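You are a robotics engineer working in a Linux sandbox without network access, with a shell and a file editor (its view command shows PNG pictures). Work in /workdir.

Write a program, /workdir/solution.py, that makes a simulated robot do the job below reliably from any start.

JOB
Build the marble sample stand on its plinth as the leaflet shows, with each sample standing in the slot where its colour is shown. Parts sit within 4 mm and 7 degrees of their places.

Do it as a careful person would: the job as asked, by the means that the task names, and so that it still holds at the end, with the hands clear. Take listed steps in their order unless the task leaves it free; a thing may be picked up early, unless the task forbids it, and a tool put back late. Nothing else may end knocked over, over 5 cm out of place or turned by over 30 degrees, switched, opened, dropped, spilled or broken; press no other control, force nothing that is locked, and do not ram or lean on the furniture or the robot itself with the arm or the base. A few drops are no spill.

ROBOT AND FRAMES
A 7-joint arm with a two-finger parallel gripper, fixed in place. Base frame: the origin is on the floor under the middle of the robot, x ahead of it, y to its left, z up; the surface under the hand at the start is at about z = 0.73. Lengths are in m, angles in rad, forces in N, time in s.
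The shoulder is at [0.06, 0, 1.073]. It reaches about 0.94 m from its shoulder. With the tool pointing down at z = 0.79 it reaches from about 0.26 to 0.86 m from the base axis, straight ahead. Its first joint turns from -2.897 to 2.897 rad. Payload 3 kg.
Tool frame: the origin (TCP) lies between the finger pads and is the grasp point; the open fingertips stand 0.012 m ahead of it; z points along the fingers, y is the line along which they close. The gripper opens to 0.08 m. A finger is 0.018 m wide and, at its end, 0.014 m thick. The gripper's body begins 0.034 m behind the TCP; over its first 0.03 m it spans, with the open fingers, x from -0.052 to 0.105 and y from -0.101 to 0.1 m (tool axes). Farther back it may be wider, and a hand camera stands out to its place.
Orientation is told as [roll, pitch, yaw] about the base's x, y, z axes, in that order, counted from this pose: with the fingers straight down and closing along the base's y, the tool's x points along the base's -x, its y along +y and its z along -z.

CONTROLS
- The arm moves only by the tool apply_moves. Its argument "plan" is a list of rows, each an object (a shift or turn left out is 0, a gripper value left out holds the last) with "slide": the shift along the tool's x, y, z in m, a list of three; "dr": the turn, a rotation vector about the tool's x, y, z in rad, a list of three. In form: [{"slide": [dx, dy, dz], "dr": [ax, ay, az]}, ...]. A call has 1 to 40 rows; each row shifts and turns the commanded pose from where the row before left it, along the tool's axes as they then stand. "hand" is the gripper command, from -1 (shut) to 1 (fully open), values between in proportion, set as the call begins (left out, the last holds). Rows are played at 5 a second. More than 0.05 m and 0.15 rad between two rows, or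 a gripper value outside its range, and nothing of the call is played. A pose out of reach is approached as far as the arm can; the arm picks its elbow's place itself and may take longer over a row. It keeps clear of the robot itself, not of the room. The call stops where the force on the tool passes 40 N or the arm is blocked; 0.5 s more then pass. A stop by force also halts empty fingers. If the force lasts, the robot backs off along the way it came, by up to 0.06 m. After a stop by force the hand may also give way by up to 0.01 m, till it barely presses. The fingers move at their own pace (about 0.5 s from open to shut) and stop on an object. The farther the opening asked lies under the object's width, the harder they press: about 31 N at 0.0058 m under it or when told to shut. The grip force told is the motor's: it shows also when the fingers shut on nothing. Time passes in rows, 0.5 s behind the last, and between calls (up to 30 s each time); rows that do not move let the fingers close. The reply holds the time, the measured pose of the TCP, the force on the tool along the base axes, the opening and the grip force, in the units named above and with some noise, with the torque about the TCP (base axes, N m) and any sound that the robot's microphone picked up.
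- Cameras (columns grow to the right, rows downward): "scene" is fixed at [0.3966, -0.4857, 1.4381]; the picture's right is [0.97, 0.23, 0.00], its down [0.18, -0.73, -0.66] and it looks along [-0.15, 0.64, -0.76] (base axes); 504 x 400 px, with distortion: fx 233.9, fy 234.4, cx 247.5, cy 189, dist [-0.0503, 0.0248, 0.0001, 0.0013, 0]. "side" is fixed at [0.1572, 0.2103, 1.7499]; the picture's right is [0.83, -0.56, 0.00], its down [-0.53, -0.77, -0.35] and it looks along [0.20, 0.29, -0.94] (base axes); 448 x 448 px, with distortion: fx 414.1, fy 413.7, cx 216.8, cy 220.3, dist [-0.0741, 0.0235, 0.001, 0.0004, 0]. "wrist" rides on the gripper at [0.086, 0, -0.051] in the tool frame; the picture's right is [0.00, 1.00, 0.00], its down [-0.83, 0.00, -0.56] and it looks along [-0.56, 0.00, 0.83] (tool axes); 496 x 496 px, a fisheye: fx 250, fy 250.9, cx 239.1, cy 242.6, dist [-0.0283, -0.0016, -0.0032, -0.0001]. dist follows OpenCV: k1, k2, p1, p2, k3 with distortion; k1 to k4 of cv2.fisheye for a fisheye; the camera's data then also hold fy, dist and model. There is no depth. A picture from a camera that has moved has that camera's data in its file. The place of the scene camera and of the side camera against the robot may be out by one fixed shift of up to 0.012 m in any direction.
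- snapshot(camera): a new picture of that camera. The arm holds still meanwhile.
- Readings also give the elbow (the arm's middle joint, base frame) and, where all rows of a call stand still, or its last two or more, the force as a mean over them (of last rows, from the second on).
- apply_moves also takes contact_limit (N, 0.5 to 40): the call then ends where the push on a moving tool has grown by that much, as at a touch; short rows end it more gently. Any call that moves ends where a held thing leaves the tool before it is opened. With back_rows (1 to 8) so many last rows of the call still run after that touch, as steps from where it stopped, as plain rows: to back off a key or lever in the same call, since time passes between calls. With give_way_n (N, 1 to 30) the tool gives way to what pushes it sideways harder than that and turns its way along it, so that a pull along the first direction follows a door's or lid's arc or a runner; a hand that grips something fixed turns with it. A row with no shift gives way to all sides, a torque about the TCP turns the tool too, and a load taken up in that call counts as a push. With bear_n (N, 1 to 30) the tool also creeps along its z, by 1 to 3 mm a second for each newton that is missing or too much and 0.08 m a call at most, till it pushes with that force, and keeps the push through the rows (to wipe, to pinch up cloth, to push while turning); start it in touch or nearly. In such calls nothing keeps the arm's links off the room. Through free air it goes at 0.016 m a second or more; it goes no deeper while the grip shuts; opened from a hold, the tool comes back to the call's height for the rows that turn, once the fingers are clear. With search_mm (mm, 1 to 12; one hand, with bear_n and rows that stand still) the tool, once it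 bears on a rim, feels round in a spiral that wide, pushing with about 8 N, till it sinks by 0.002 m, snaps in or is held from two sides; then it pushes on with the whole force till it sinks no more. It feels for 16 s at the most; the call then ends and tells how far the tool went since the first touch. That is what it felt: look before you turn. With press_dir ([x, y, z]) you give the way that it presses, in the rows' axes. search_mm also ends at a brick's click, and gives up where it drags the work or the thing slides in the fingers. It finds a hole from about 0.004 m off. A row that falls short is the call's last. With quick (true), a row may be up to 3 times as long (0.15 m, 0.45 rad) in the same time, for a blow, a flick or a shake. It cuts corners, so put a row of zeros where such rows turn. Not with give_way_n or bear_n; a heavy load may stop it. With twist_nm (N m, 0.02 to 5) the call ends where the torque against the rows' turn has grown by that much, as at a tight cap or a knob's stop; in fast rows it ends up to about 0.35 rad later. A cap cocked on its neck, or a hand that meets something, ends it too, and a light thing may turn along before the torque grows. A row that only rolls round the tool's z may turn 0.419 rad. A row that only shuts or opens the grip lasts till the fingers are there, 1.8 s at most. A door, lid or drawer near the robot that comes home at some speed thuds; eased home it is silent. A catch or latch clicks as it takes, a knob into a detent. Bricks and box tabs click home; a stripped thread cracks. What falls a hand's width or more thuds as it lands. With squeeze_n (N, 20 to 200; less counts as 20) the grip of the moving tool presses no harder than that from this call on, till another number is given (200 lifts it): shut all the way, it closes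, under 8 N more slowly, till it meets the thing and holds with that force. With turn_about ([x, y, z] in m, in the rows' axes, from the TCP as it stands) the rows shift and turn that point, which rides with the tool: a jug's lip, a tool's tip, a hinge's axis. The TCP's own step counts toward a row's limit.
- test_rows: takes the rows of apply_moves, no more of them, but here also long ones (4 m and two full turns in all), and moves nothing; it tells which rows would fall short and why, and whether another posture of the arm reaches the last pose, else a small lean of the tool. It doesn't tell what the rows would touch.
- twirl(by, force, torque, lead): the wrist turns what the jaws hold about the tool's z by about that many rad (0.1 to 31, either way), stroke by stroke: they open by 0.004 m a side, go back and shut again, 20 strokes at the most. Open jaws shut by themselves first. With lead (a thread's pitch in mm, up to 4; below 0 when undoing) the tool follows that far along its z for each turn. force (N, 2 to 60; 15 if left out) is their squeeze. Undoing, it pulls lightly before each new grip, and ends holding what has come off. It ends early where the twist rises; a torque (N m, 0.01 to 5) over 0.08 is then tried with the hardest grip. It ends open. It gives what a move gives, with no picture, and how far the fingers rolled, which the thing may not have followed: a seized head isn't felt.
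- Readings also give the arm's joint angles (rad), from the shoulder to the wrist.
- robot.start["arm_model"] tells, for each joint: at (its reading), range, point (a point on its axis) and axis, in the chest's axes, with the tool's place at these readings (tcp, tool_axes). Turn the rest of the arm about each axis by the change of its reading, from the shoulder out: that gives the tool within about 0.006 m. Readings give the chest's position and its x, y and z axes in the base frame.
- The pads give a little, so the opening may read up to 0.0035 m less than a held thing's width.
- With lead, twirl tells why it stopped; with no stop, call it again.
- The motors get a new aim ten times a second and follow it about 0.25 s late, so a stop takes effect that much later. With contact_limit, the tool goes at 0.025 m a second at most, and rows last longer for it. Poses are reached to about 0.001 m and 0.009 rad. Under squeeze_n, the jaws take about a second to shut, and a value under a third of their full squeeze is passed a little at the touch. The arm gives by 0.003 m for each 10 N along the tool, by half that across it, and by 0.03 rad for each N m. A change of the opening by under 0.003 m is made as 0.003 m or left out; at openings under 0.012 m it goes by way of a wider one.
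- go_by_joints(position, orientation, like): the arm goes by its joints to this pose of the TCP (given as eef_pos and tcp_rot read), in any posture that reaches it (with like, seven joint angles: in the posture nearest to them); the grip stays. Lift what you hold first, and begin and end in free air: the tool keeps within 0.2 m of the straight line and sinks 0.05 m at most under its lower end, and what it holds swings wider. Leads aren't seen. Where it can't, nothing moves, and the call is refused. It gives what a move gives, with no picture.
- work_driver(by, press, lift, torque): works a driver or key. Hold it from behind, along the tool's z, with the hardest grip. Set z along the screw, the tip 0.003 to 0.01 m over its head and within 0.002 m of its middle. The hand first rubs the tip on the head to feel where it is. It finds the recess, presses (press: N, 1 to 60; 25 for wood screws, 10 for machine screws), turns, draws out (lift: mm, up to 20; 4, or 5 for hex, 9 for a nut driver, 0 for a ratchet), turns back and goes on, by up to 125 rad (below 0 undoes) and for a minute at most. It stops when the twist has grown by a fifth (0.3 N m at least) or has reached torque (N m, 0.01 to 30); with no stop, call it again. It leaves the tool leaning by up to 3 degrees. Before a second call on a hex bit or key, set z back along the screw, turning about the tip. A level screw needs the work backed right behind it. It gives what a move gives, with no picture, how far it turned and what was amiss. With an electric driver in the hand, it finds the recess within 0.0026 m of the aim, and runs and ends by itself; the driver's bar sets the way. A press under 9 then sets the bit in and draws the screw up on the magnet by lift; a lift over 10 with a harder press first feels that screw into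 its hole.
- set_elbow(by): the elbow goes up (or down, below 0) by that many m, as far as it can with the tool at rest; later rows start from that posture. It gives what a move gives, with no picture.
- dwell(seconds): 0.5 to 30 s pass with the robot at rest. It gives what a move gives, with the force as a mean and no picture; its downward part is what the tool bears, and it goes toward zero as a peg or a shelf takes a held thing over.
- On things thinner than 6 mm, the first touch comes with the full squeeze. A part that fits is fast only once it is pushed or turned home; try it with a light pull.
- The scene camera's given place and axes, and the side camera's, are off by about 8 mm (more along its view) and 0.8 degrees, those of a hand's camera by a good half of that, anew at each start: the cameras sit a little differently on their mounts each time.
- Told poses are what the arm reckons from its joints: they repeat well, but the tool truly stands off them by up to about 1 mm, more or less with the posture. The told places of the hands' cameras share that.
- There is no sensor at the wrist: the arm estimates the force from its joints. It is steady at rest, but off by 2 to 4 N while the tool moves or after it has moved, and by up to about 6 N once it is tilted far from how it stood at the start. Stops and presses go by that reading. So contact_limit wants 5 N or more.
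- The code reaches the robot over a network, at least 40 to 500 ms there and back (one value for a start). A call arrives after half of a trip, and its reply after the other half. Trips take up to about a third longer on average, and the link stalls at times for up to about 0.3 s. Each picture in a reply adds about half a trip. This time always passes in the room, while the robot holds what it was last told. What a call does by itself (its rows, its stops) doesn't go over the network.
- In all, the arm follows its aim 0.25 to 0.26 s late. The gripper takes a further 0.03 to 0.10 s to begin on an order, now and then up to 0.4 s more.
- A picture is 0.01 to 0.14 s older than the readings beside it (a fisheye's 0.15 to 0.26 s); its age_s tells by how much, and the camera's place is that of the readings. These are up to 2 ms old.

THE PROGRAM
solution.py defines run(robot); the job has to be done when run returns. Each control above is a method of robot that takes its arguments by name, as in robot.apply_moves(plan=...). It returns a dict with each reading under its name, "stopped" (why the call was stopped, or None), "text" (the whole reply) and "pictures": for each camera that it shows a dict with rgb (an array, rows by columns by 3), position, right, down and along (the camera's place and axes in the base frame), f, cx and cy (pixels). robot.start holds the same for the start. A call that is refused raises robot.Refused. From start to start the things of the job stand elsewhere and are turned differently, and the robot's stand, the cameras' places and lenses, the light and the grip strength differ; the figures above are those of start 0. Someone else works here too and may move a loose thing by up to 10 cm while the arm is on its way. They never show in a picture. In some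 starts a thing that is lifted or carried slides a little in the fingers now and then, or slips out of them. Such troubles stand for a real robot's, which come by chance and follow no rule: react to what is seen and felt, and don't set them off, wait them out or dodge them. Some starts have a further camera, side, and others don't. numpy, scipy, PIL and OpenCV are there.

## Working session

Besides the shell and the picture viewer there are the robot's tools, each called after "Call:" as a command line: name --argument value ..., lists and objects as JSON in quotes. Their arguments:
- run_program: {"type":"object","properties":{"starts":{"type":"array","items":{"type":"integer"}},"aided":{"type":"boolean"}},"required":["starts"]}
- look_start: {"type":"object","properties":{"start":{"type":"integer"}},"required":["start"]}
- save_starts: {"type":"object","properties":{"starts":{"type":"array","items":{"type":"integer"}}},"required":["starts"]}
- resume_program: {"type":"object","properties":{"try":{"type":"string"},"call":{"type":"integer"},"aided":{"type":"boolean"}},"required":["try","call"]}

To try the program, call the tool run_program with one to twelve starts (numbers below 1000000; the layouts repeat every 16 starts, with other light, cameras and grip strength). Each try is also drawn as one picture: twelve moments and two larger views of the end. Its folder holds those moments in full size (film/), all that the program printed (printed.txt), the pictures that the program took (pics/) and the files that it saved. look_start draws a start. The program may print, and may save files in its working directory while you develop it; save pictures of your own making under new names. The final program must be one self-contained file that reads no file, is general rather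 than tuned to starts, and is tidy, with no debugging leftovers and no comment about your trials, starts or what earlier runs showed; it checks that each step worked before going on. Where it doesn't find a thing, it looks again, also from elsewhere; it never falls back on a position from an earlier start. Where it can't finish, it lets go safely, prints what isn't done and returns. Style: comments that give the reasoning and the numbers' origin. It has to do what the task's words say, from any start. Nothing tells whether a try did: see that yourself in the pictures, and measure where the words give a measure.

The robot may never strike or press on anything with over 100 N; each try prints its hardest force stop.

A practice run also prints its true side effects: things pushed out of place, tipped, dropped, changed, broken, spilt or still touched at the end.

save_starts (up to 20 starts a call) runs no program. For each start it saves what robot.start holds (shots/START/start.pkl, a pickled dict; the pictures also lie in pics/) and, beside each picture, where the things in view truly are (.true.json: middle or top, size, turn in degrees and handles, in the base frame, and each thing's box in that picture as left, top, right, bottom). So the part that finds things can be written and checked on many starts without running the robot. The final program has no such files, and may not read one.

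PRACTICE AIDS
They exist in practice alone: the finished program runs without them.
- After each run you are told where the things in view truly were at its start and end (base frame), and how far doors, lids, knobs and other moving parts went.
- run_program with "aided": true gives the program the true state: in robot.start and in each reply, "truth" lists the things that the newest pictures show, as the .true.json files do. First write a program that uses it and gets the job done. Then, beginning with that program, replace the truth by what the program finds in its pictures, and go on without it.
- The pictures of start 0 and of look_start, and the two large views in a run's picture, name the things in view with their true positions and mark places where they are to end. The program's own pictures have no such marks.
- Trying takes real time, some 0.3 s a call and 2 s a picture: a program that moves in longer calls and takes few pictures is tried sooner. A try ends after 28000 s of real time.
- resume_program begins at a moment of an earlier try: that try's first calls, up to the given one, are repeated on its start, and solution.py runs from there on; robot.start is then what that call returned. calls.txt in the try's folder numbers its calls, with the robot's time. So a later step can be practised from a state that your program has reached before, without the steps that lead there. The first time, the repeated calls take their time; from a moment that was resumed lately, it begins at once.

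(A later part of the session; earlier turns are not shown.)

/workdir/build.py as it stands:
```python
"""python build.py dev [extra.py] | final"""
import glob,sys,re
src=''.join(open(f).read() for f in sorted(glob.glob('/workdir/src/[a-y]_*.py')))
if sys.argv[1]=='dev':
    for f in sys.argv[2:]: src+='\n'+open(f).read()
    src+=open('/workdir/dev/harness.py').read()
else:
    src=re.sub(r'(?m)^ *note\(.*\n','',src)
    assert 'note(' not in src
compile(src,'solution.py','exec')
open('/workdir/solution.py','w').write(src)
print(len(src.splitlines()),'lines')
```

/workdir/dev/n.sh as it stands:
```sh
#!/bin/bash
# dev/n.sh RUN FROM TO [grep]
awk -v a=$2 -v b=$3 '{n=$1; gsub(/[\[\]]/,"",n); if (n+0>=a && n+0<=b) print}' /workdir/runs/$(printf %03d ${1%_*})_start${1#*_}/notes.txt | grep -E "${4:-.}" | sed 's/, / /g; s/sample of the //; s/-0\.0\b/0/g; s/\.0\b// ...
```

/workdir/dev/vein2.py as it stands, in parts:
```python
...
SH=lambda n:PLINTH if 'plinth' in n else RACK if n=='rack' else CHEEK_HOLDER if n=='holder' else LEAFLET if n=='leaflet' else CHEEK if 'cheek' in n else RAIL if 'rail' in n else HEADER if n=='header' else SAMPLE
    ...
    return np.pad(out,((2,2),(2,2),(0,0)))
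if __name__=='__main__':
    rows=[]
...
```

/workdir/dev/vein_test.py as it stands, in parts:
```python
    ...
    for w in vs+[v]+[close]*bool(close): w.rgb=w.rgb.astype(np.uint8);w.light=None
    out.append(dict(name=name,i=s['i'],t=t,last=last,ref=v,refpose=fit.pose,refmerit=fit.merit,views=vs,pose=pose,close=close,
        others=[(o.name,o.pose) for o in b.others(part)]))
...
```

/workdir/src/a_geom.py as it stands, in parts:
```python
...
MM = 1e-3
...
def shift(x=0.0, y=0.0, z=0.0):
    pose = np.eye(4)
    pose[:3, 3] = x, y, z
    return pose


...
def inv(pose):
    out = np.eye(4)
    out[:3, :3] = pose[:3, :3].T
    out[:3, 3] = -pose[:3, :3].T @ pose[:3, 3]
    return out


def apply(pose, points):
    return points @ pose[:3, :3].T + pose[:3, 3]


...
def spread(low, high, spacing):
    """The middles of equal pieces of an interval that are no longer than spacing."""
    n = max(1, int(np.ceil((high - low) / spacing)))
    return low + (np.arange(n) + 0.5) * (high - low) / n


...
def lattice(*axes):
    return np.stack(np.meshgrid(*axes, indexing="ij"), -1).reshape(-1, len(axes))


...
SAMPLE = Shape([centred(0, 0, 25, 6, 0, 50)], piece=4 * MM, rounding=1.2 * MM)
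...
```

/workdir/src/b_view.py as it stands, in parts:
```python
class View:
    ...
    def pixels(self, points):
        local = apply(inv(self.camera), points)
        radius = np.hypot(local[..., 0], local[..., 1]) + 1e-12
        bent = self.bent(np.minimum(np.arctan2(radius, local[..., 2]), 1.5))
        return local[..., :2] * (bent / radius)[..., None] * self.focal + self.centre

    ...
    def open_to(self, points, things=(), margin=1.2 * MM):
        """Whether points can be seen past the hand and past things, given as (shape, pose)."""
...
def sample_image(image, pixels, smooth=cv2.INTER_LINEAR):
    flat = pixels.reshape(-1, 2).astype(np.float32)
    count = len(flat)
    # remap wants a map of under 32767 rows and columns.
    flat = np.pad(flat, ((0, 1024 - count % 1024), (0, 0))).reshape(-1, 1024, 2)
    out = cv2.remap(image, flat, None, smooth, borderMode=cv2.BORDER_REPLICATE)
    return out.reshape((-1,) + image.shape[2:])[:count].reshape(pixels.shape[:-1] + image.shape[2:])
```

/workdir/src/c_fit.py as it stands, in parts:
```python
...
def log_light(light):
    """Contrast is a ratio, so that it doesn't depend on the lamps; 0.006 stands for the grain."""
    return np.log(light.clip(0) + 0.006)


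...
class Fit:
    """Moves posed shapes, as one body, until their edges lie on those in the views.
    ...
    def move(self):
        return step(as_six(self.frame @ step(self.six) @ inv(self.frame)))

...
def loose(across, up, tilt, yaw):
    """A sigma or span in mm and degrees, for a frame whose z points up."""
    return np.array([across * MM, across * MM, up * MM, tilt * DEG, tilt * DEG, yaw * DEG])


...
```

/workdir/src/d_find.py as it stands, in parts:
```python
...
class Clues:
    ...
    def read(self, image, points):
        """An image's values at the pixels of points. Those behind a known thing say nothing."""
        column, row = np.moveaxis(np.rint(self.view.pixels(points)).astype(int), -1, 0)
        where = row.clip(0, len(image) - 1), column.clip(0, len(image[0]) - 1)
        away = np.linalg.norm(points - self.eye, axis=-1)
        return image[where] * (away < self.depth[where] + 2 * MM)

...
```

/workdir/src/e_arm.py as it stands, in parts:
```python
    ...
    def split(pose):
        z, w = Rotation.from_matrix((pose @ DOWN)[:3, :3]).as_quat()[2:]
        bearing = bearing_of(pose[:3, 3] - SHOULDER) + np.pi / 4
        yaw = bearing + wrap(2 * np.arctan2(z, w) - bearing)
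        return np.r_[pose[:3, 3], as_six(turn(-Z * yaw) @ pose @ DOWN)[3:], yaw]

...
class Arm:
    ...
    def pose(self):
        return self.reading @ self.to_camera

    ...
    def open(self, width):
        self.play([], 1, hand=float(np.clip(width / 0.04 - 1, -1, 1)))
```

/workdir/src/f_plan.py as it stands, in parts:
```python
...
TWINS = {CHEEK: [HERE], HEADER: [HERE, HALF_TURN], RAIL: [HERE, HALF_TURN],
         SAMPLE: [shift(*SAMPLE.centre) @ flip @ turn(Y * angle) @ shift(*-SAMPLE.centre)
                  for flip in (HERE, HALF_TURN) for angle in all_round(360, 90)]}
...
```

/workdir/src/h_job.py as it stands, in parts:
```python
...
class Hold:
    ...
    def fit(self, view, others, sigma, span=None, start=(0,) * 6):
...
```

View /workdir/pics/t.png

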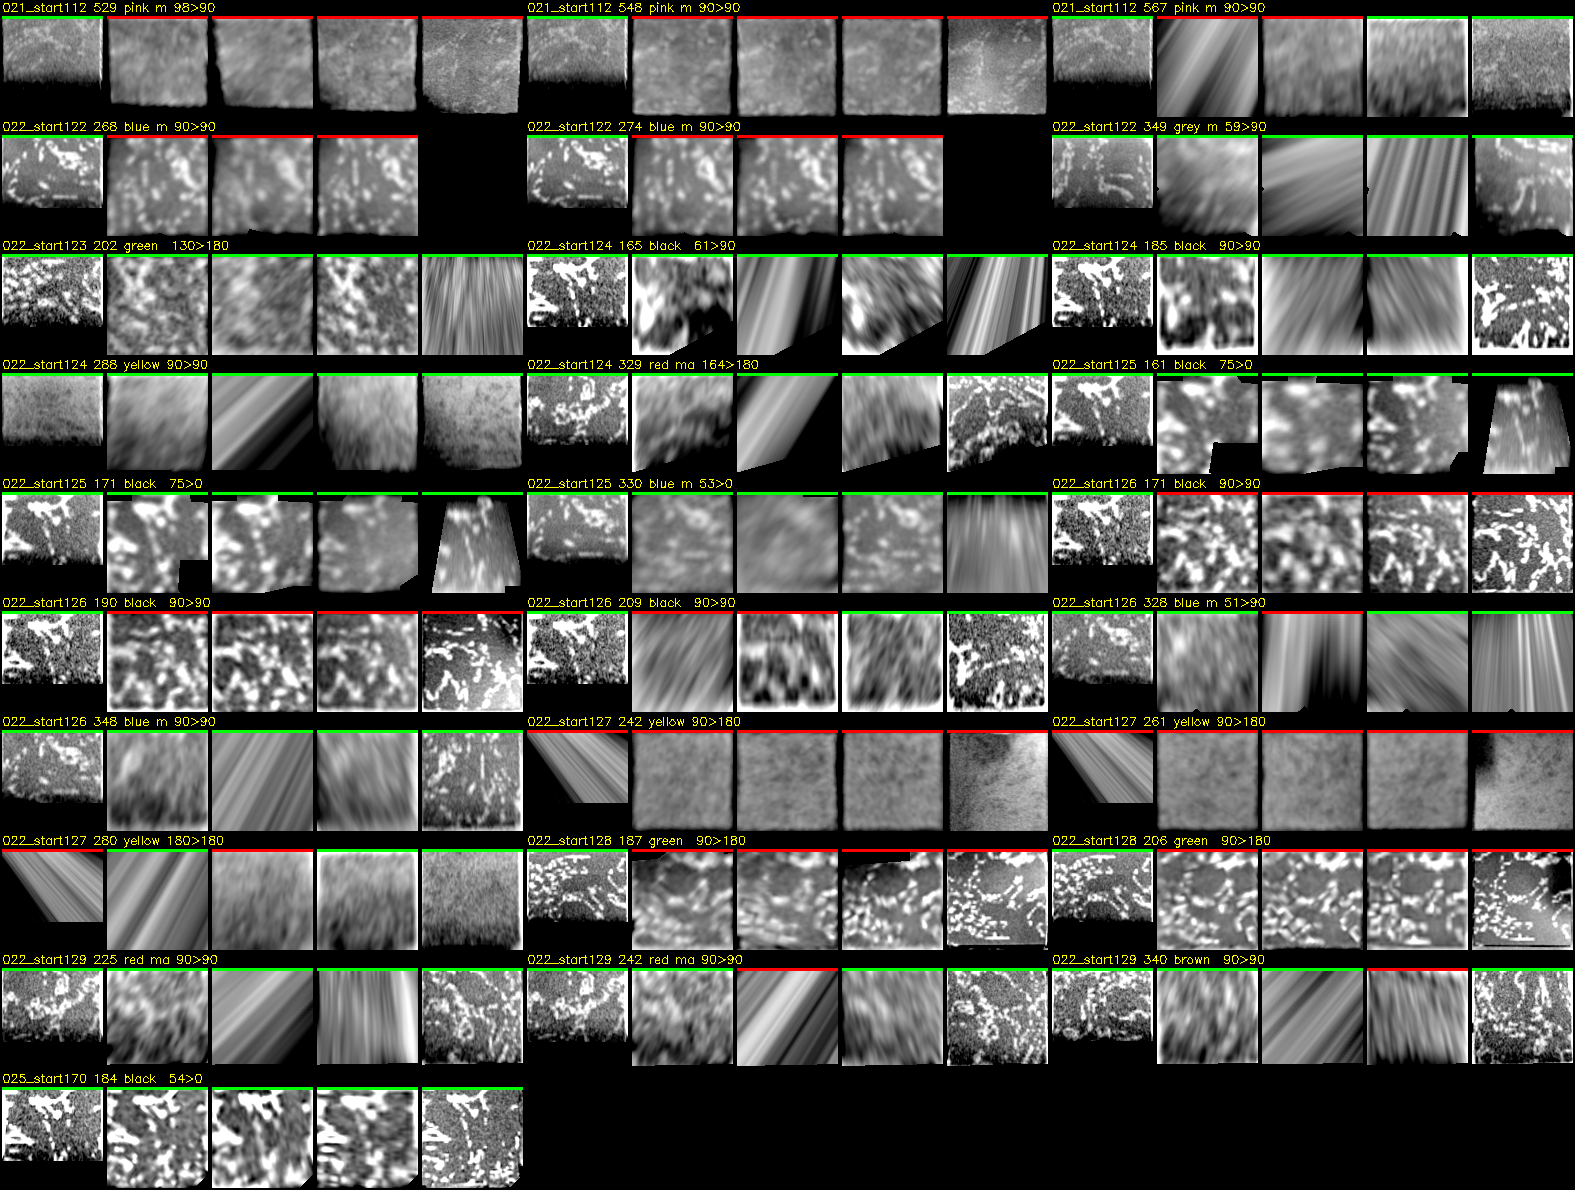

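```bash
cd /workdir && cat > dev/vein3.py <<'E'
exec(open('/workdir/dev/vein2.py').read().split("if __name__")[0])
AX=spread(-22,22,.5)
def veins(v,pose,others,fine=1.2,coarse=8):
    eye=apply(inv(pose),v.camera[:3,3])
    P=apply(pose,lattice(AX,[6*np.sign(eye[1])],AX+25)*MM)
    m=v.open_to(P,others).reshape(len(AX),-1).astype(np.float32)
    g=log_light(sample_image(v.light,v.pixels(P))).mean(1).reshape(m.shape)
    a,b=[cv2.GaussianBlur(g*m,(0,0),s)/(cv2.GaussianBlur(m,(0,0),s)+1e-6) for s in (fine,coarse)]
    d=eye-SAMPLE.centre
    return (a-b)*m,m,abs(d[1])/np.linalg.norm(d)**3
def match(ref,img,r=4):
    (a,ma,_),(b,mb,_)=ref,img
    f=lambda x,y:cv2.matchTemplate(np.pad(x,r).astype(np.float32),y.astype(np.float32),cv2.TM_CCORR)
    return (f(a,b)/np.sqrt(f(a*a,mb)*f(ma,b*b)+1e-9)).max()
for c in C:
    O=[(SH(n),p) for n,p in c['others']]
    ref=veins(c['ref'],c['refpose'],O)
    def sc(v,pose):
        ims=[veins(v,pose@t,O) for t in TWINS[SAMPLE]];s=np.array([match(ref,i) for i in ims]);k=s.argmax()
        return '%d %.2f/%.2f q%2.0f'%(k,s[k],np.sort(s)[-2],ims[0][2])
    r=[sc(v,c['pose']) for v in c['views']]
    if c['close']:
        v=c['close'];fit=Fit([v],[(SAMPLE,c['pose'])],c['pose']@shift(*SAMPLE.centre),loose(2,2,2,2),O,loose(2,2,0,0));r.append('| '+sc(v,fit.move@c['pose']))
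    print(c['name'][2:].replace('start',''),c['i'],c['t']['name'][:4],'%3d>%3d'%(c['t']['tilt'],c['last']['tilt']),'q%2.0f'%ref[2],'  '.join(r))
E
python dev/vein3.py
```

```text
1_112 529 pink  98> 90 q35 0 0.16/0.06 q 7  6 0.13/0.12 q 5  4 0.13/0.11 q10  | 4 0.13/0.09 q58
1_112 548 pink  90> 90 q35 4 0.16/0.13 q 8  4 0.14/0.11 q 8  4 0.13/0.13 q 8  | 4 0.10/0.10 q47
1_112 567 pink  90> 90 q35 5 0.12/0.12 q 0  0 0.18/0.16 q 5  3 0.36/0.18 q 4  | 3 0.44/0.18 q35
1_131 208 yell   0>  0 q 2 5 0.25/0.17 q 3  4 0.22/0.15 q 4  0 0.19/0.17 q 2  | 3 0.11/0.10 q25
1_143 215 yell   0>  0 q 1 5 0.13/0.10 q 1  4 0.13/0.10 q 5  0 0.16/0.15 q 4  | 3 0.13/0.12 q28
2_122 171 blac   0>  0 q37 0 0.75/0.15 q 5  1 0.25/0.24 q 1  0 0.29/0.21 q 2  | 0 0.94/0.19 q24
2_122 268 blue  90> 90 q37 7 0.83/0.23 q 8  7 0.73/0.22 q 7  7 0.87/0.19 q 9
2_122 274 blue  90> 90 q37 7 0.81/0.19 q 8  7 0.78/0.22 q 8  7 0.83/0.18 q 8
2_122 309 brow   0>  0 q53 0 0.67/0.23 q 5  7 0.21/0.21 q 0  0 0.43/0.21 q 3  | 0 0.93/0.20 q42
2_122 349 grey  59> 90 q52 1 0.69/0.24 q 5  5 0.22/0.08 q 1  3 0.10/0.09 q 0  | 1 0.87/0.20 q23
2_123 163 blac   0>  0 q42 0 0.55/0.32 q 5  6 0.19/0.17 q 1  0 0.56/0.27 q 4  | 0 0.95/0.24 q33
2_123 202 gree 130>180 q43 0 0.23/0.19 q 9  3 0.11/0.10 q 5  0 0.16/0.15 q10  | 2 0.09/0.08 q10
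2_123 259 yell   0>  0 q28 0 0.22/0.22 q 5  4 0.20/0.14 q 1  7 0.35/0.28 q 3  | 0 0.63/0.37 q28
2_123 316 blue   0>  0 q42 0 0.52/0.30 q 5  3 0.22/0.10 q 1  0 0.51/0.32 q 4  | 0 0.92/0.26 q33
2_123 353 whit   0>  0 q28 0 0.50/0.30 q 5  0 0.24/0.14 q 1  0 0.39/0.29 q 4  | 0 0.92/0.70 q28
2_124 165 blac  61> 90 q38 3 0.76/0.21 q 4  1 0.27/0.16 q 0  3 0.69/0.25 q 4  | 3 0.21/0.20 q 2
2_124 185 blac  90> 90 q38 3 0.74/0.18 q 5  3 0.33/0.21 q 1  3 0.33/0.27 q 2  | 3 0.94/0.16 q31
2_124 225 gree  21>  0 q47 0 0.68/0.20 q 5  1 0.13/0.07 q 1  0 0.59/0.13 q 4  | 1 0.13/0.13 q 2
2_124 245 gree   0>  0 q47 5 0.16/0.08 q 0  4 0.14/0.14 q 5  0 0.61/0.15 q 4  | 0 0.92/0.19 q39
2_124 288 yell  90> 90 q31 3 0.35/0.31 q 4  6 0.02/0.01 q 0  3 0.19/0.18 q 5  | 3 0.33/0.23 q25
2_124 329 red  164>180 q38 2 0.57/0.18 q 4  5 0.10/0.09 q 0  2 0.47/0.22 q 4  | 2 0.86/0.18 q32
2_124 366 blue   0>  0 q38 0 0.50/0.24 q 5  3 0.13/0.12 q 0  2 0.10/0.07 q 1  | 0 0.81/0.24 q31
2_125 161 blac  75>  0 q46 0 0.84/0.20 q 8  0 0.71/0.20 q 6  0 0.89/0.19 q13  | 4 0.29/0.26 q28
2_125 171 blac  75>  0 q46 0 0.86/0.17 q10  0 0.81/0.17 q 9  0 0.88/0.14 q10  | 0 0.85/0.22 q25
2_125 191 blac   0>  0 q46 0 0.67/0.22 q 5  5 0.22/0.17 q 5  3 0.14/0.11 q 0  | 0 0.93/0.20 q37
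2_125 250 yell  18>  0 q28 0 0.29/0.15 q 6  4 0.38/0.24 q 0  0 0.37/0.15 q 8  | 0 0.33/0.16 q30
2_125 290 red   24>  0 q47 3 0.22/0.19 q 5  5 0.34/0.22 q 0  3 0.23/0.21 q 8  | 5 0.19/0.15 q35
2_125 330 blue  53>  0 q46 0 0.73/0.23 q 8  0 0.48/0.21 q 4  0 0.80/0.22 q11  | 0 0.29/0.19 q 8
2_125 350 blue   0>  0 q46 7 0.21/0.18 q 4  0 0.48/0.22 q 5  3 0.18/0.17 q 0  | 0 0.80/0.19 q38
2_125 387 whit   0>  0 q30 0 0.24/0.13 q 4  2 0.07/0.06 q 1  3 0.16/0.16 q 1  | 0 0.27/0.18 q30
2_125 417 brow  18>  0 q64 5 0.27/0.12 q 0  2 0.35/0.29 q 6  4 0.34/0.32 q 2  | 6 0.38/0.27 q61
2_125 455 grey   0>  0 q61 0 0.52/0.20 q 4  4 0.24/0.20 q 1  0 0.57/0.34 q 4  | 0 0.88/0.21 q54
2_125 498 pink   0>  0 q30 5 0.37/0.25 q 4  5 0.45/0.40 q 1  0 0.18/0.10 q 4  | 0 0.37/0.17 q30
2_126 171 blac  90> 90 q38 6 0.22/0.12 q 8  6 0.25/0.16 q 5  6 0.21/0.11 q11  | 6 0.18/0.10 q51
2_126 190 blac  90> 90 q38 6 0.21/0.12 q 8  6 0.19/0.14 q 8  6 0.20/0.13 q 8  | 6 0.20/0.13 q43
2_126 209 blac  90> 90 q38 2 0.18/0.13 q 2  7 0.26/0.16 q 5  3 0.47/0.20 q 4  | 3 0.92/0.17 q32
2_126 252 gree   0>  0 q36 0 0.62/0.18 q 5  4 0.17/0.11 q 1  0 0.48/0.15 q 3  | 0 0.88/0.20 q25
2_126 309 red    0>  0 q37 0 0.79/0.25 q 8  0 0.18/0.17 q 1  0 0.44/0.24 q 4
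2_126 328 blue  51> 90 q37 3 0.50/0.14 q 4  1 0.16/0.08 q 0  3 0.22/0.09 q 2  | 3 0.19/0.15 q 0
2_126 348 blue  90> 90 q37 3 0.57/0.26 q 5  2 0.16/0.10 q 0  3 0.41/0.22 q 3  | 3 0.82/0.16 q31
2_127 161 blac   0>  0 q36 5 0.22/0.18 q 1  0 0.52/0.34 q 4  0 0.37/0.28 q 2  | 0 0.95/0.21 q44
2_127 204 gree   0>  0 q44 0 0.36/0.21 q 4  7 0.19/0.17 q 0  0 0.47/0.25 q 5  | 0 0.89/0.27 q45
2_127 242 yell  90>180 q 1 4 0.15/0.13 q 6  5 0.15/0.12 q 7  4 0.14/0.08 q 8  | 1 0.25/0.23 q49
2_127 261 yell  90>180 q 1 7 0.14/0.12 q 8  4 0.20/0.15 q 8  5 0.12/0.09 q 8  | 0 0.30/0.13 q41
2_127 280 yell 180>180 q 1 4 0.27/0.10 q 0  2 0.10/0.09 q 4  7 0.07/0.06 q 4  | 7 0.14/0.13 q25
2_127 319 red    0>  0 q44 0 0.63/0.14 q 6  2 0.17/0.15 q 0  6 0.23/0.15 q 2  | 0 0.80/0.34 q31
2_127 354 blue   0>  0 q37 0 0.65/0.30 q 5  3 0.26/0.23 q 1  0 0.38/0.31 q 2  | 0 0.89/0.29 q29
2_127 395 whit   0>  0 q24 0 0.26/0.21 q 4  3 0.09/0.07 q 1  2 0.10/0.08 q 1  | 0 0.39/0.18 q24
2_128 187 gree  90>180 q51 6 0.75/0.19 q 6  6 0.75/0.23 q 7  6 0.80/0.18 q 8  | 6 0.94/0.26 q42
2_128 206 gree  90>180 q51 6 0.80/0.21 q 8  6 0.82/0.20 q 8  6 0.83/0.22 q 8  | 6 0.89/0.18 q44
2_129 225 red   90> 90 q39 3 0.65/0.21 q 4  5 0.24/0.23 q 0  3 0.28/0.21 q 2  | 3 0.85/0.22 q32
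2_129 242 red   90> 90 q39 3 0.64/0.20 q 5  5 0.25/0.12 q 0  3 0.61/0.22 q 4  | 3 0.87/0.21 q49
2_129 285 blue   0>  0 q38 0 0.58/0.25 q 5  0 0.21/0.18 q 1  5 0.25/0.19 q 2  | 0 0.84/0.19 q32
2_129 340 brow  90> 90 q44 3 0.39/0.13 q 4  3 0.14/0.13 q 0  7 0.12/0.09 q 2  | 3 0.80/0.16 q54
2_129 376 grey   0>  0 q54 0 0.52/0.18 q 5  1 0.12/0.10 q 0  7 0.35/0.30 q 2  | 0 0.75/0.18 q44
5_162 213 yell   0>  0 q 0 7 0.04/0.02 q 3  2 0.25/0.23 q 0  2 0.13/0.08 q 1  | 6 0.14/0.06 q24
5_162 312 brow   0>  0 q47 0 0.44/0.20 q 4  1 0.14/0.13 q 0  0 0.36/0.21 q 3  | 0 0.91/0.17 q40
5_162 368 pink   0>  0 q23 0 0.56/0.28 q 4  6 0.24/0.21 q 2  0 0.47/0.22 q 4  | 0 0.88/0.59 q23
5_163 159 blac   0>  0 q41 0 0.77/0.32 q 5  5 0.12/0.08 q 1  0 0.74/0.35 q 4  | 0 0.98/0.22 q33
5_163 194 gree   0>  0 q50 0 0.73/0.29 q 5  0 0.43/0.25 q 3  2 0.15/0.15 q 0
5_163 214 yell   0>  0 q 2 0 0.21/0.17 q 4  0 0.15/0.14 q 4  7 0.19/0.18 q 2  | 2 0.14/0.12 q28
5_163 293 whit   0>  0 q27 0 0.52/0.22 q 5  4 0.16/0.14 q 0  5 0.29/0.25 q 3  | 0 0.91/0.60 q26
5_163 310 whit   0>  0 q27 6 0.69/0.67 q 6  5 0.28/0.26 q 3  7 0.06/0.05 q 0  | 6 0.47/0.46 q34
5_166 350 pink   0>  0 q26 0 0.63/0.16 q 4  5 0.16/0.13 q 1  0 0.54/0.25 q 4  | 0 0.70/0.16 q26
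5_169 180 blac   0>  0 q30 0 0.41/0.32 q 4  6 0.22/0.22 q 1  4 0.30/0.27 q 3  | 0 0.91/0.27 q23
5_169 287 whit   0>  0 q20 0 0.54/0.44 q 5  1 0.43/0.34 q 0  0 0.41/0.33 q 3  | 0 0.89/0.66 q20
5_169 302 whit   0>  0 q20 0 0.57/0.38 q 4  1 0.14/0.13 q 0  0 0.37/0.34 q 3  | 0 0.84/0.63 q24
5_169 347 whit   0>  0 q20 0 0.41/0.30 q 4  1 0.14/0.10 q 0  0 0.39/0.34 q 3  | 0 0.88/0.68 q30
5_169 362 whit   0>  0 q20 0 0.49/0.31 q 4  0 0.16/0.11 q 1  0 0.56/0.41 q 3  | 0 0.88/0.64 q19
5_170 184 blac  54>  0 q36 0 0.91/0.13 q 9  0 0.83/0.22 q 7  0 0.82/0.18 q 7  | 0 0.94/0.17 q39
6_162 218 yell   0>  0 q 0 0 0.41/0.26 q 2  6 0.32/0.27 q 1  2 0.20/0.15 q 1  | 6 0.17/0.07 q23
6_169 171 blac   0>  0 q31 0 0.73/0.16 q 5  1 0.22/0.17 q 1  0 0.49/0.21 q 3  | 0 0.91/0.20 q25
```

```bash
cd /workdir
cp -r src old/src_v9 && python build.py dev
```

```text
2080 lines
```

Call:
run_program --starts '[202]' --aided true

```text
start 202: the program ran to its end; ended at 566 s after 341 calls; force stops 0; side effects: none; picture: runs/028_start202/film.png
truly, at the start (base frame, m): stepped cheek middle [0.743, 0.498, 0.823], turned -39.0 degrees; stepped cheek middle [0.794, 0.456, 0.823], turned -39.0 degrees; slotted rail middle [0.596, 0.155, 0.742], turned -36.0 degrees; slotted rail middle [0.718, 0.197, 0.742], turned -24.0 degrees; header sign middle [0.328, 0.622, 0.759], turned -40.0 degrees; black marble sample middle [0.254, 0.534, 0.761], turned -40.0 degrees; yellow marble sample middle [0.352, 0.524, 0.761], turned -40.0 degrees; green marble sample middle [0.226, 0.629, 0.761], turned -40.0 degrees; red marble sample middle [0.289, 0.576, 0.761], turned -40.0 degrees; white marble sample middle [0.281, 0.439, 0.761], turned -40.0 degrees; blue marble sample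 middle [0.218, 0.492, 0.761], turned -40.0 degrees; brown marble sample middle [0.317, 0.482, 0.761], turned -40.0 degrees; pink marble sample middle [0.156, 0.545, 0.761], turned -40.0 degrees; grey marble sample middle [0.191, 0.587, 0.761], turned -40.0 degrees
truly, at the end (base frame, m): stepped cheek middle [0.504, 0.51, 0.823], turned -45.0 degrees; stepped cheek middle [0.652, 0.364, 0.823], turned -45.0 degrees; slotted rail middle [0.556, 0.414, 0.782], turned -45.0 degrees; slotted rail middle [0.588, 0.446, 0.824], turned -45.0 degrees; header sign middle [0.612, 0.47, 0.903], turned -45.0 degrees; black marble sample middle [0.479, 0.425, 0.765], turned -45.0 degrees; yellow marble sample middle [0.523, 0.381, 0.765], turned -45.0 degrees; green marble sample middle [0.567, 0.337, 0.765], turned -45.0 degrees; red marble sample middle [0.512, 0.458, 0.807], turned -45.0 degrees; white marble sample middle [0.556, 0.414, 0.807], turned -45.0 degrees; blue marble sample middle [0.599, 0.37, 0.807], turned -45.0 degrees; brown marble sample middle [0.544, 0.489, 0.849], turned -45.0 degrees; pink marble sample middle [0.588, 0.447, 0.849], turned -44.0 degrees; grey marble sample middle [0.632, 0.403, 0.849], turned -45.0 degrees; stand plinth middle [0.564, 0.423, 0.741], turned -45.0 degrees; sample holder middle [0.273, 0.557, 0.739], turned -40.0 degrees
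The stand is built, and every part was seen in its place.
```

```bash
cd /workdir && grep -h '\] down .*cheek' runs/02[3-8]*/notes.txt | awk '{print $0}' | grep -v ' (0, 0) ' | cut -c1-150 | head; grep -h '\] down .*cheek' runs/02[1-8]*/notes.txt | wc -l; grep '\] down .*cheek' runs/02[1-8]*/notes.txt | grep -v ' (0, 0) ' | cut -c1-170; W=150 dev/n.sh 28_202 40 66 'hold|off|down|follow|grip|confirm' | head -30; sed -n 55,100p runs/027_start202/calls.txt | tr '\n' ';' | cut -c1-1400; cat runs/027_start202/pics/070_wrist.json | head -c 700
```

```text
78
[41] hold [-0.54 0.03 0 -0.04 0.18 0.06] 0.68 0.64 58 far [-0.52 0.03 0.24] 0.65
[41] follow plinth [0.09 -0.16 -0.29 0.16 0.26 -0.05] 0.86 0.84 66
[41] down left cheek True [0.45 -0.16 0.5 -0.12] (0 0) [0.7 3 -0.4]
[44] follow plinth [-0.25 -0.32 0.24 -0.09 -0.14 -0.02] 0.81 0.79 178
[44] confirm left cheek 0.67 0.45 [-0.08 0.31 -0.01]
[44] grip right cheek 1.1 [0 -4 70 27.41 -27.41 86.94] 0 0 [0.69 0.31 -0.49] False
[48] follow holder [-0.01 0.27 0.21 0.16 0.18 0.15] 0.64 0.6 200
[50] at grip [0.29 0.82 0.61 -0.58 -0.01 0.01]
[54] hold [-0.15 0.03 -0.11 0.03 -0.25 0.11] 0.56 0.48 56 far [-1.19 0.43 0.99] 0.54
[56] hold [-0.18 0.03 -0.14 0.02 -0.34 0.08] 0.6 0.52 56 far [-0.4 -0.2 0.06] 0.58
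[56] follow plinth [0.02 0.08 0.27 0.17 -0.2 0.25] 0.76 0.72 77
[58] hold [-0.2 0.03 -0.13 -0.01 -0.32 0.06] 0.58 0.51 56 far [-0.47 -0.16 0.09] 0.57
[58] follow plinth [-0.01 0.12 0.93 -0.04 0.34 0.01] 0.76 0.73 72
[58] off [-0.56 0.3 0.54] [0.83 0.34]
[60] hold [-0.21 0.04 -0.12 0.05 -0.31 0.08] 0.59 0.53 56 far [-0.44 -0.17 0.09] 0.59
[60] follow plinth [0.14 -0.06 -0.24 -0.07 0.03 0.06] 0.79 0.76 70
[60] off [0 0.86 0.4] [0.3 0.91]
[62] hold [-0.26 0.04 -0.08 -0.02 -0.27 0.03] 0.58 0.51 56 far [-0.42 -0.18 0.07] 0.56
[62] follow plinth [-0.02 -0.03 0.09 -0.04 0.04 -0.01] 0.8 0.79 72
[62] off [-0.85 0.5 -0.23] [1.07 0.53]
[64] hold [-0.17 0.03 -0.17 0.05 -0.32 0.1] 0.58 0.52 56 far [-0.46 -0.16 0.1] 0.59
[64] follow plinth [0.07 0.01 0.18 0.09 -0.05 -0.02] 0.8 0.79 72
[64] off [-0.35 0.03 -0.25] [0.61 0.07]
55 119.1 s apply_moves;56 119.3 s snapshot;57 121.4 s apply_moves;58 122.9 s apply_moves;59 124.9 s apply_moves;60 126.8 s apply_moves;61 127.0 s snapshot;62 128.8 s apply_moves;63 130.9 s apply_moves;64 131.2 s snapshot;65 133.5 s apply_moves;66 133.8 s snapshot;67 135.9 s apply_moves;68 137.5 s apply_moves;69 139.4 s apply_moves;70 142.5 s apply_moves;71 142.7 s snapshot;72 145.6 s apply_moves;73 147.8 s apply_moves;74 148.0 s snapshot;75 150.3 s apply_moves;76 150.6 s snapshot;77 152.6 s apply_moves;78 154.1 s apply_moves;79 155.8 s apply_moves;80 159.1 s apply_moves;81 159.3 s snapshot;82 161.9 s apply_moves;83 164.1 s apply_moves;84 164.3 s snapshot;85 166.7 s apply_moves;86 166.9 s snapshot;87 168.8 s apply_moves;88 170.3 s apply_moves;89 172.1 s apply_moves;90 174.1 s apply_moves;91 174.3 s snapshot;92 176.9 s apply_moves;93 180.4 s apply_moves;94 184.5 s apply_moves;95 189.9 s apply_moves;96 191.0 s apply_moves;97 192.7 s apply_moves;98 194.9 s apply_moves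;99 197.2 s go_by_joints;100 198.6 s apply_moves;
{"position": [0.578, 0.2897, 0.8285], "right": [-0.7031, 0.7111, 0.0034], "down": [0.2884, 0.2808, 0.9154], "along": [0.65, 0.6446, -0.4025], "f": 250.0, "cx": 239.1, "cy": 242.6, "fy": 250.9, "dist": [-0.0283, -0.0016, -0.0032, -0.0001], "model": "fisheye", "age_s": 0.237}
```

```bash
cd /workdir && python - <<'E'
import cv2,glob,numpy as np
ims=[]
for k in ('063','066','070','076','080','082','088','092'):
    im=cv2.imread(f'runs/027_start202/pics/{k}_wrist.png')[::-1,::-1]
    a=cv2.resize(np.ascontiguousarray(((im/255.)**.55*255).astype(np.uint8)[340:470,205:325]),None,fx=3.5,fy=3.5,interpolation=cv2.INTER_CUBIC)
    ims.append(cv2.putText(a,k,(4,20),0,.7,(0,255,255),2))
cv2.imwrite('pics/t.png',np.vstack([np.hstack(ims[:4]),np.hstack(ims[4:])]))
E
```

```text
(no output)
```

View /workdir/pics/t.png

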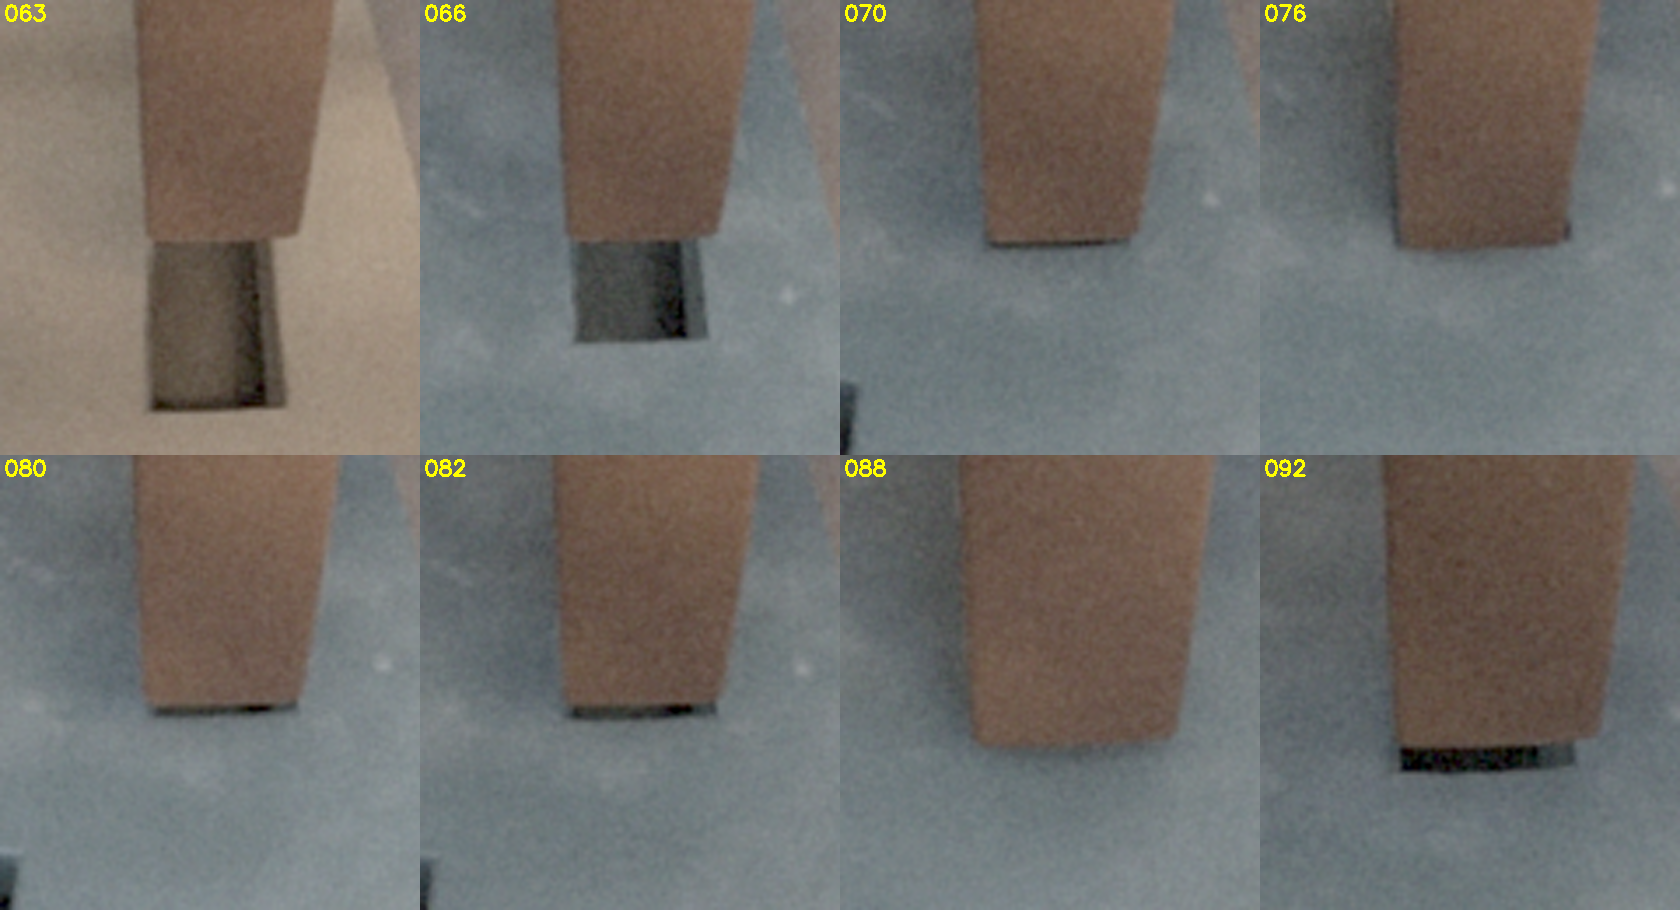

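```bash
cd /workdir && cat dev/drop.sh && ls dev && cat > dev/vein4.py <<'E'
exec(open('/workdir/dev/vein2.py').read().split("if __name__")[0])
def veins(view,pose,others,fine,coarse,half,clip):
    across=spread(-half,half,.5)
    points=apply(pose,lattice(across,[-6],across+25)*MM)
    ray=points.mean(0)-view.camera[:3,3]
    mask=view.open_to(points,others,2*MM)&(ray@pose[:3,1]>.25*np.linalg.norm(ray))
    mask=mask.reshape(len(across),-1).astype(np.float32)
    logs=log_light(sample_image(view.light,view.pixels(points))).mean(1).reshape(mask.shape)
    a,b=[cv2.GaussianBlur(logs*mask,(0,0),s)/(cv2.GaussianBlur(mask,(0,0),s)+1e-6) for s in (fine,coarse)]
    p=(a-b)*mask
    if clip==1: p=np.sign(p)
    if clip==2: p=p/np.sqrt(cv2.GaussianBlur(p*p,(0,0),6)+1e-9)
    return p.astype(np.float32)
like_=lambda a,b:cv2.matchTemplate(np.pad(a,4),b,cv2.TM_CCORR_NORMED).max()
D=[]
for c in C:
    if not c['close'] or c['refmerit']<.4: continue
    O=[(SH(n),p) for n,p in c['others']];v=c['close']
    fit=Fit([v],[(SAMPLE,c['pose'])],c['pose']@shift(*SAMPLE.centre),loose(2,2,2,2),O,loose(2,2,0,0));p=fit.move@c['pose']
    q=lambda v,p:(lambda d:abs(d[1])/np.linalg.norm(d)**3)(apply(inv(p),v.camera[:3,3])-SAMPLE.centre)
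    if q(v,p)>15 and q(c['ref'],c['refpose'])>15: D.append((c,O,v,p))
PAR=[(1.2,8,22,0),(1.2,4,22,0),(1.2,4,21,1),(1.2,4,21,2),(1.5,3,21,2),(2,4,21,2),(1,2,21,2)]
print(PAR)
for c,O,v,p in sorted(D,key=lambda d:d[0]['t']['name']):
    if c['t']['name'][:4] not in('yell','whit','pink') and c['t']['tilt']<30: continue
    r=[]
    for par in PAR:
        ref=veins(c['ref'],c['refpose'],O,*par);s=np.array([like_(ref,veins(v,p@t,O,*par)) for t in TWINS[SAMPLE]])
        r.append('%d %.2f/%.2f'%(s.argmax(),s.max(),np.sort(s)[-2]))
    print(c['name'][2:].replace('start',''),c['i'],c['t']['name'][:4],'%3d>%3d'%(c['t']['tilt'],c['last']['tilt']),'  '.join(r))
E
python dev/vein4.py
```

```text
#!/bin/bash
# dev/drop.sh '([0,1],1,.3,1)'
cd /workdir; python - "$1" <<'P'
import sys
open('/tmp/x_drop.py','w').write(open('dev/x_drop.py').read().replace('%s',sys.argv[1],1))
P
python build.py dev /tmp/x_drop.py
base0.py
calib_test.py
check.py
downs.py
drop.sh
ed.py
fall_test.py
fitplinth.py
gap_test.py
harness.py
he9.npy
hold_test.py
lib.py
n.sh
plan_test.py
slips.py
sp.sh
spot1.py
spots.py
survey_test.py
vein2.py
vein3.py
vein_test.py
view.py
vis0.py
x_drag.py
x_drift.py
x_drop.py
x_inject.py
x_survey.py
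x_wobble.py
[(1.2, 8, 22, 0), (1.2, 4, 22, 0), (1.2, 4, 21, 1), (1.2, 4, 21, 2), (1.5, 3, 21, 2), (2, 4, 21, 2), (1, 2, 21, 2)]
2_124 185 blac  90> 90 3 0.81/0.06  3 0.79/0.08  3 0.49/0.15  3 0.67/0.11  3 0.66/0.11  3 0.70/0.13  3 0.59/0.10
2_125 161 blac  75>  0 0 0.16/0.07  0 0.15/0.07  0 0.15/0.10  0 0.14/0.11  0 0.13/0.09  0 0.15/0.13  0 0.12/0.06
2_125 171 blac  75>  0 0 0.67/0.08  0 0.65/0.06  0 0.36/0.15  0 0.48/0.11  0 0.47/0.11  0 0.52/0.13  0 0.39/0.10
2_126 171 blac  90> 90 6 0.16/0.09  6 0.11/0.06  6 0.14/0.08  6 0.13/0.07  6 0.12/0.08  6 0.15/0.08  6 0.09/0.08
2_126 190 blac  90> 90 6 0.17/0.10  6 0.12/0.08  6 0.13/0.09  6 0.13/0.08  6 0.12/0.10  6 0.15/0.06  6 0.09/0.08
2_126 209 blac  90> 90 3 0.79/0.05  3 0.76/0.06  3 0.41/0.15  3 0.59/0.11  3 0.58/0.11  3 0.64/0.13  3 0.48/0.10
5_170 184 blac  54>  0 0 0.78/0.09  0 0.76/0.11  0 0.49/0.15  0 0.65/0.14  0 0.65/0.15  0 0.68/0.15  0 0.59/0.14
2_126 348 blue  90> 90 3 0.75/0.07  3 0.77/0.07  3 0.52/0.13  3 0.69/0.10  3 0.69/0.09  3 0.72/0.11  3 0.60/0.07
2_129 340 brow  90> 90 3 0.72/0.10  3 0.72/0.14  3 0.52/0.10  3 0.69/0.13  3 0.69/0.14  3 0.72/0.14  3 0.60/0.09
2_128 187 gree  90>180 6 0.79/0.18  6 0.82/0.15  6 0.66/0.13  6 0.78/0.13  6 0.78/0.12  6 0.78/0.17  6 0.77/0.10
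2_128 206 gree  90>180 6 0.71/0.16  6 0.74/0.14  6 0.62/0.14  6 0.74/0.13  6 0.75/0.12  6 0.75/0.16  6 0.72/0.08
2_122 349 grey  59> 90 1 0.76/0.07  1 0.79/0.07  1 0.58/0.13  1 0.73/0.11  1 0.73/0.12  1 0.76/0.12  1 0.63/0.11
1_112 529 pink  98> 90 4 0.11/0.06  4 0.10/0.09  4 0.08/0.07  6 0.10/0.09  6 0.09/0.09  6 0.12/0.10  7 0.08/0.06
1_112 548 pink  90> 90 4 0.10/0.02  4 0.07/0.04  7 0.04/0.04  4 0.05/0.05  6 0.06/0.06  4 0.07/0.05  7 0.06/0.06
1_112 567 pink  90> 90 3 0.38/0.13  3 0.43/0.09  3 0.24/0.09  3 0.37/0.10  3 0.36/0.09  3 0.42/0.13  3 0.27/0.06
2_125 498 pink   0>  0 0 0.29/0.15  0 0.54/0.08  0 0.40/0.06  0 0.54/0.09  0 0.55/0.08  0 0.55/0.10  0 0.50/0.05
5_162 368 pink   0>  0 0 0.88/0.08  0 0.72/0.07  0 0.49/0.05  0 0.67/0.07  0 0.62/0.08  0 0.75/0.08  0 0.46/0.09
5_166 350 pink   0>  0 0 0.61/0.13  0 0.71/0.07  0 0.46/0.08  0 0.63/0.10  0 0.62/0.08  0 0.64/0.14  0 0.58/0.06
2_124 329 red  164>180 2 0.64/0.12  2 0.60/0.11  2 0.54/0.12  2 0.66/0.12  2 0.66/0.11  2 0.68/0.13  2 0.60/0.08
2_129 225 red   90> 90 3 0.73/0.11  3 0.69/0.09  3 0.49/0.09  3 0.64/0.08  3 0.63/0.06  3 0.67/0.10  3 0.55/0.05
2_129 242 red   90> 90 3 0.76/0.09  3 0.72/0.06  3 0.51/0.08  3 0.66/0.09  3 0.65/0.08  3 0.68/0.11  3 0.57/0.06
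2_123 353 whit   0>  0 0 0.88/0.05  0 0.76/0.09  0 0.49/0.09  0 0.69/0.09  0 0.65/0.11  0 0.77/0.09  0 0.49/0.09
2_125 387 whit   0>  0 0 0.23/0.07  0 0.47/0.10  0 0.46/0.07  0 0.57/0.10  0 0.58/0.12  0 0.58/0.09  0 0.53/0.11
2_127 395 whit   0>  0 0 0.29/0.06  0 0.46/0.09  0 0.35/0.07  0 0.47/0.10  0 0.46/0.10  0 0.51/0.11  0 0.35/0.08
5_163 293 whit   0>  0 0 0.91/0.04  0 0.86/0.05  0 0.63/0.05  0 0.83/0.05  0 0.81/0.06  0 0.86/0.05  0 0.70/0.08
5_163 310 whit   0>  0 2 0.05/0.04  0 0.11/0.05  0 0.06/0.04  0 0.11/0.04  0 0.14/0.05  0 0.07/0.04  0 0.19/0.06
5_169 287 whit   0>  0 0 0.88/0.04  0 0.76/0.09  0 0.51/0.08  0 0.69/0.10  0 0.65/0.12  0 0.77/0.09  0 0.48/0.12
5_169 302 whit   0>  0 0 0.83/0.04  0 0.69/0.05  0 0.44/0.06  0 0.65/0.07  0 0.61/0.09  0 0.72/0.04  0 0.45/0.10
5_169 347 whit   0>  0 0 0.89/0.02  0 0.77/0.09  0 0.54/0.08  0 0.72/0.11  0 0.69/0.13  0 0.80/0.10  0 0.51/0.12
5_169 362 whit   0>  0 0 0.82/0.08  0 0.70/0.08  0 0.44/0.08  0 0.64/0.08  0 0.61/0.08  0 0.72/0.10  0 0.43/0.07
2_123 259 yell   0>  0 0 0.61/0.10  0 0.40/0.09  0 0.25/0.07  0 0.38/0.09  0 0.35/0.09  0 0.50/0.09  0 0.17/0.08
2_124 288 yell  90> 90 3 0.25/0.11  3 0.35/0.11  3 0.23/0.10  3 0.34/0.12  3 0.35/0.12  3 0.36/0.14  3 0.31/0.07
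2_125 250 yell  18>  0 0 0.21/0.11  0 0.14/0.12  2 0.09/0.08  2 0.11/0.09  2 0.11/0.08  2 0.13/0.11  1 0.07/0.07
```

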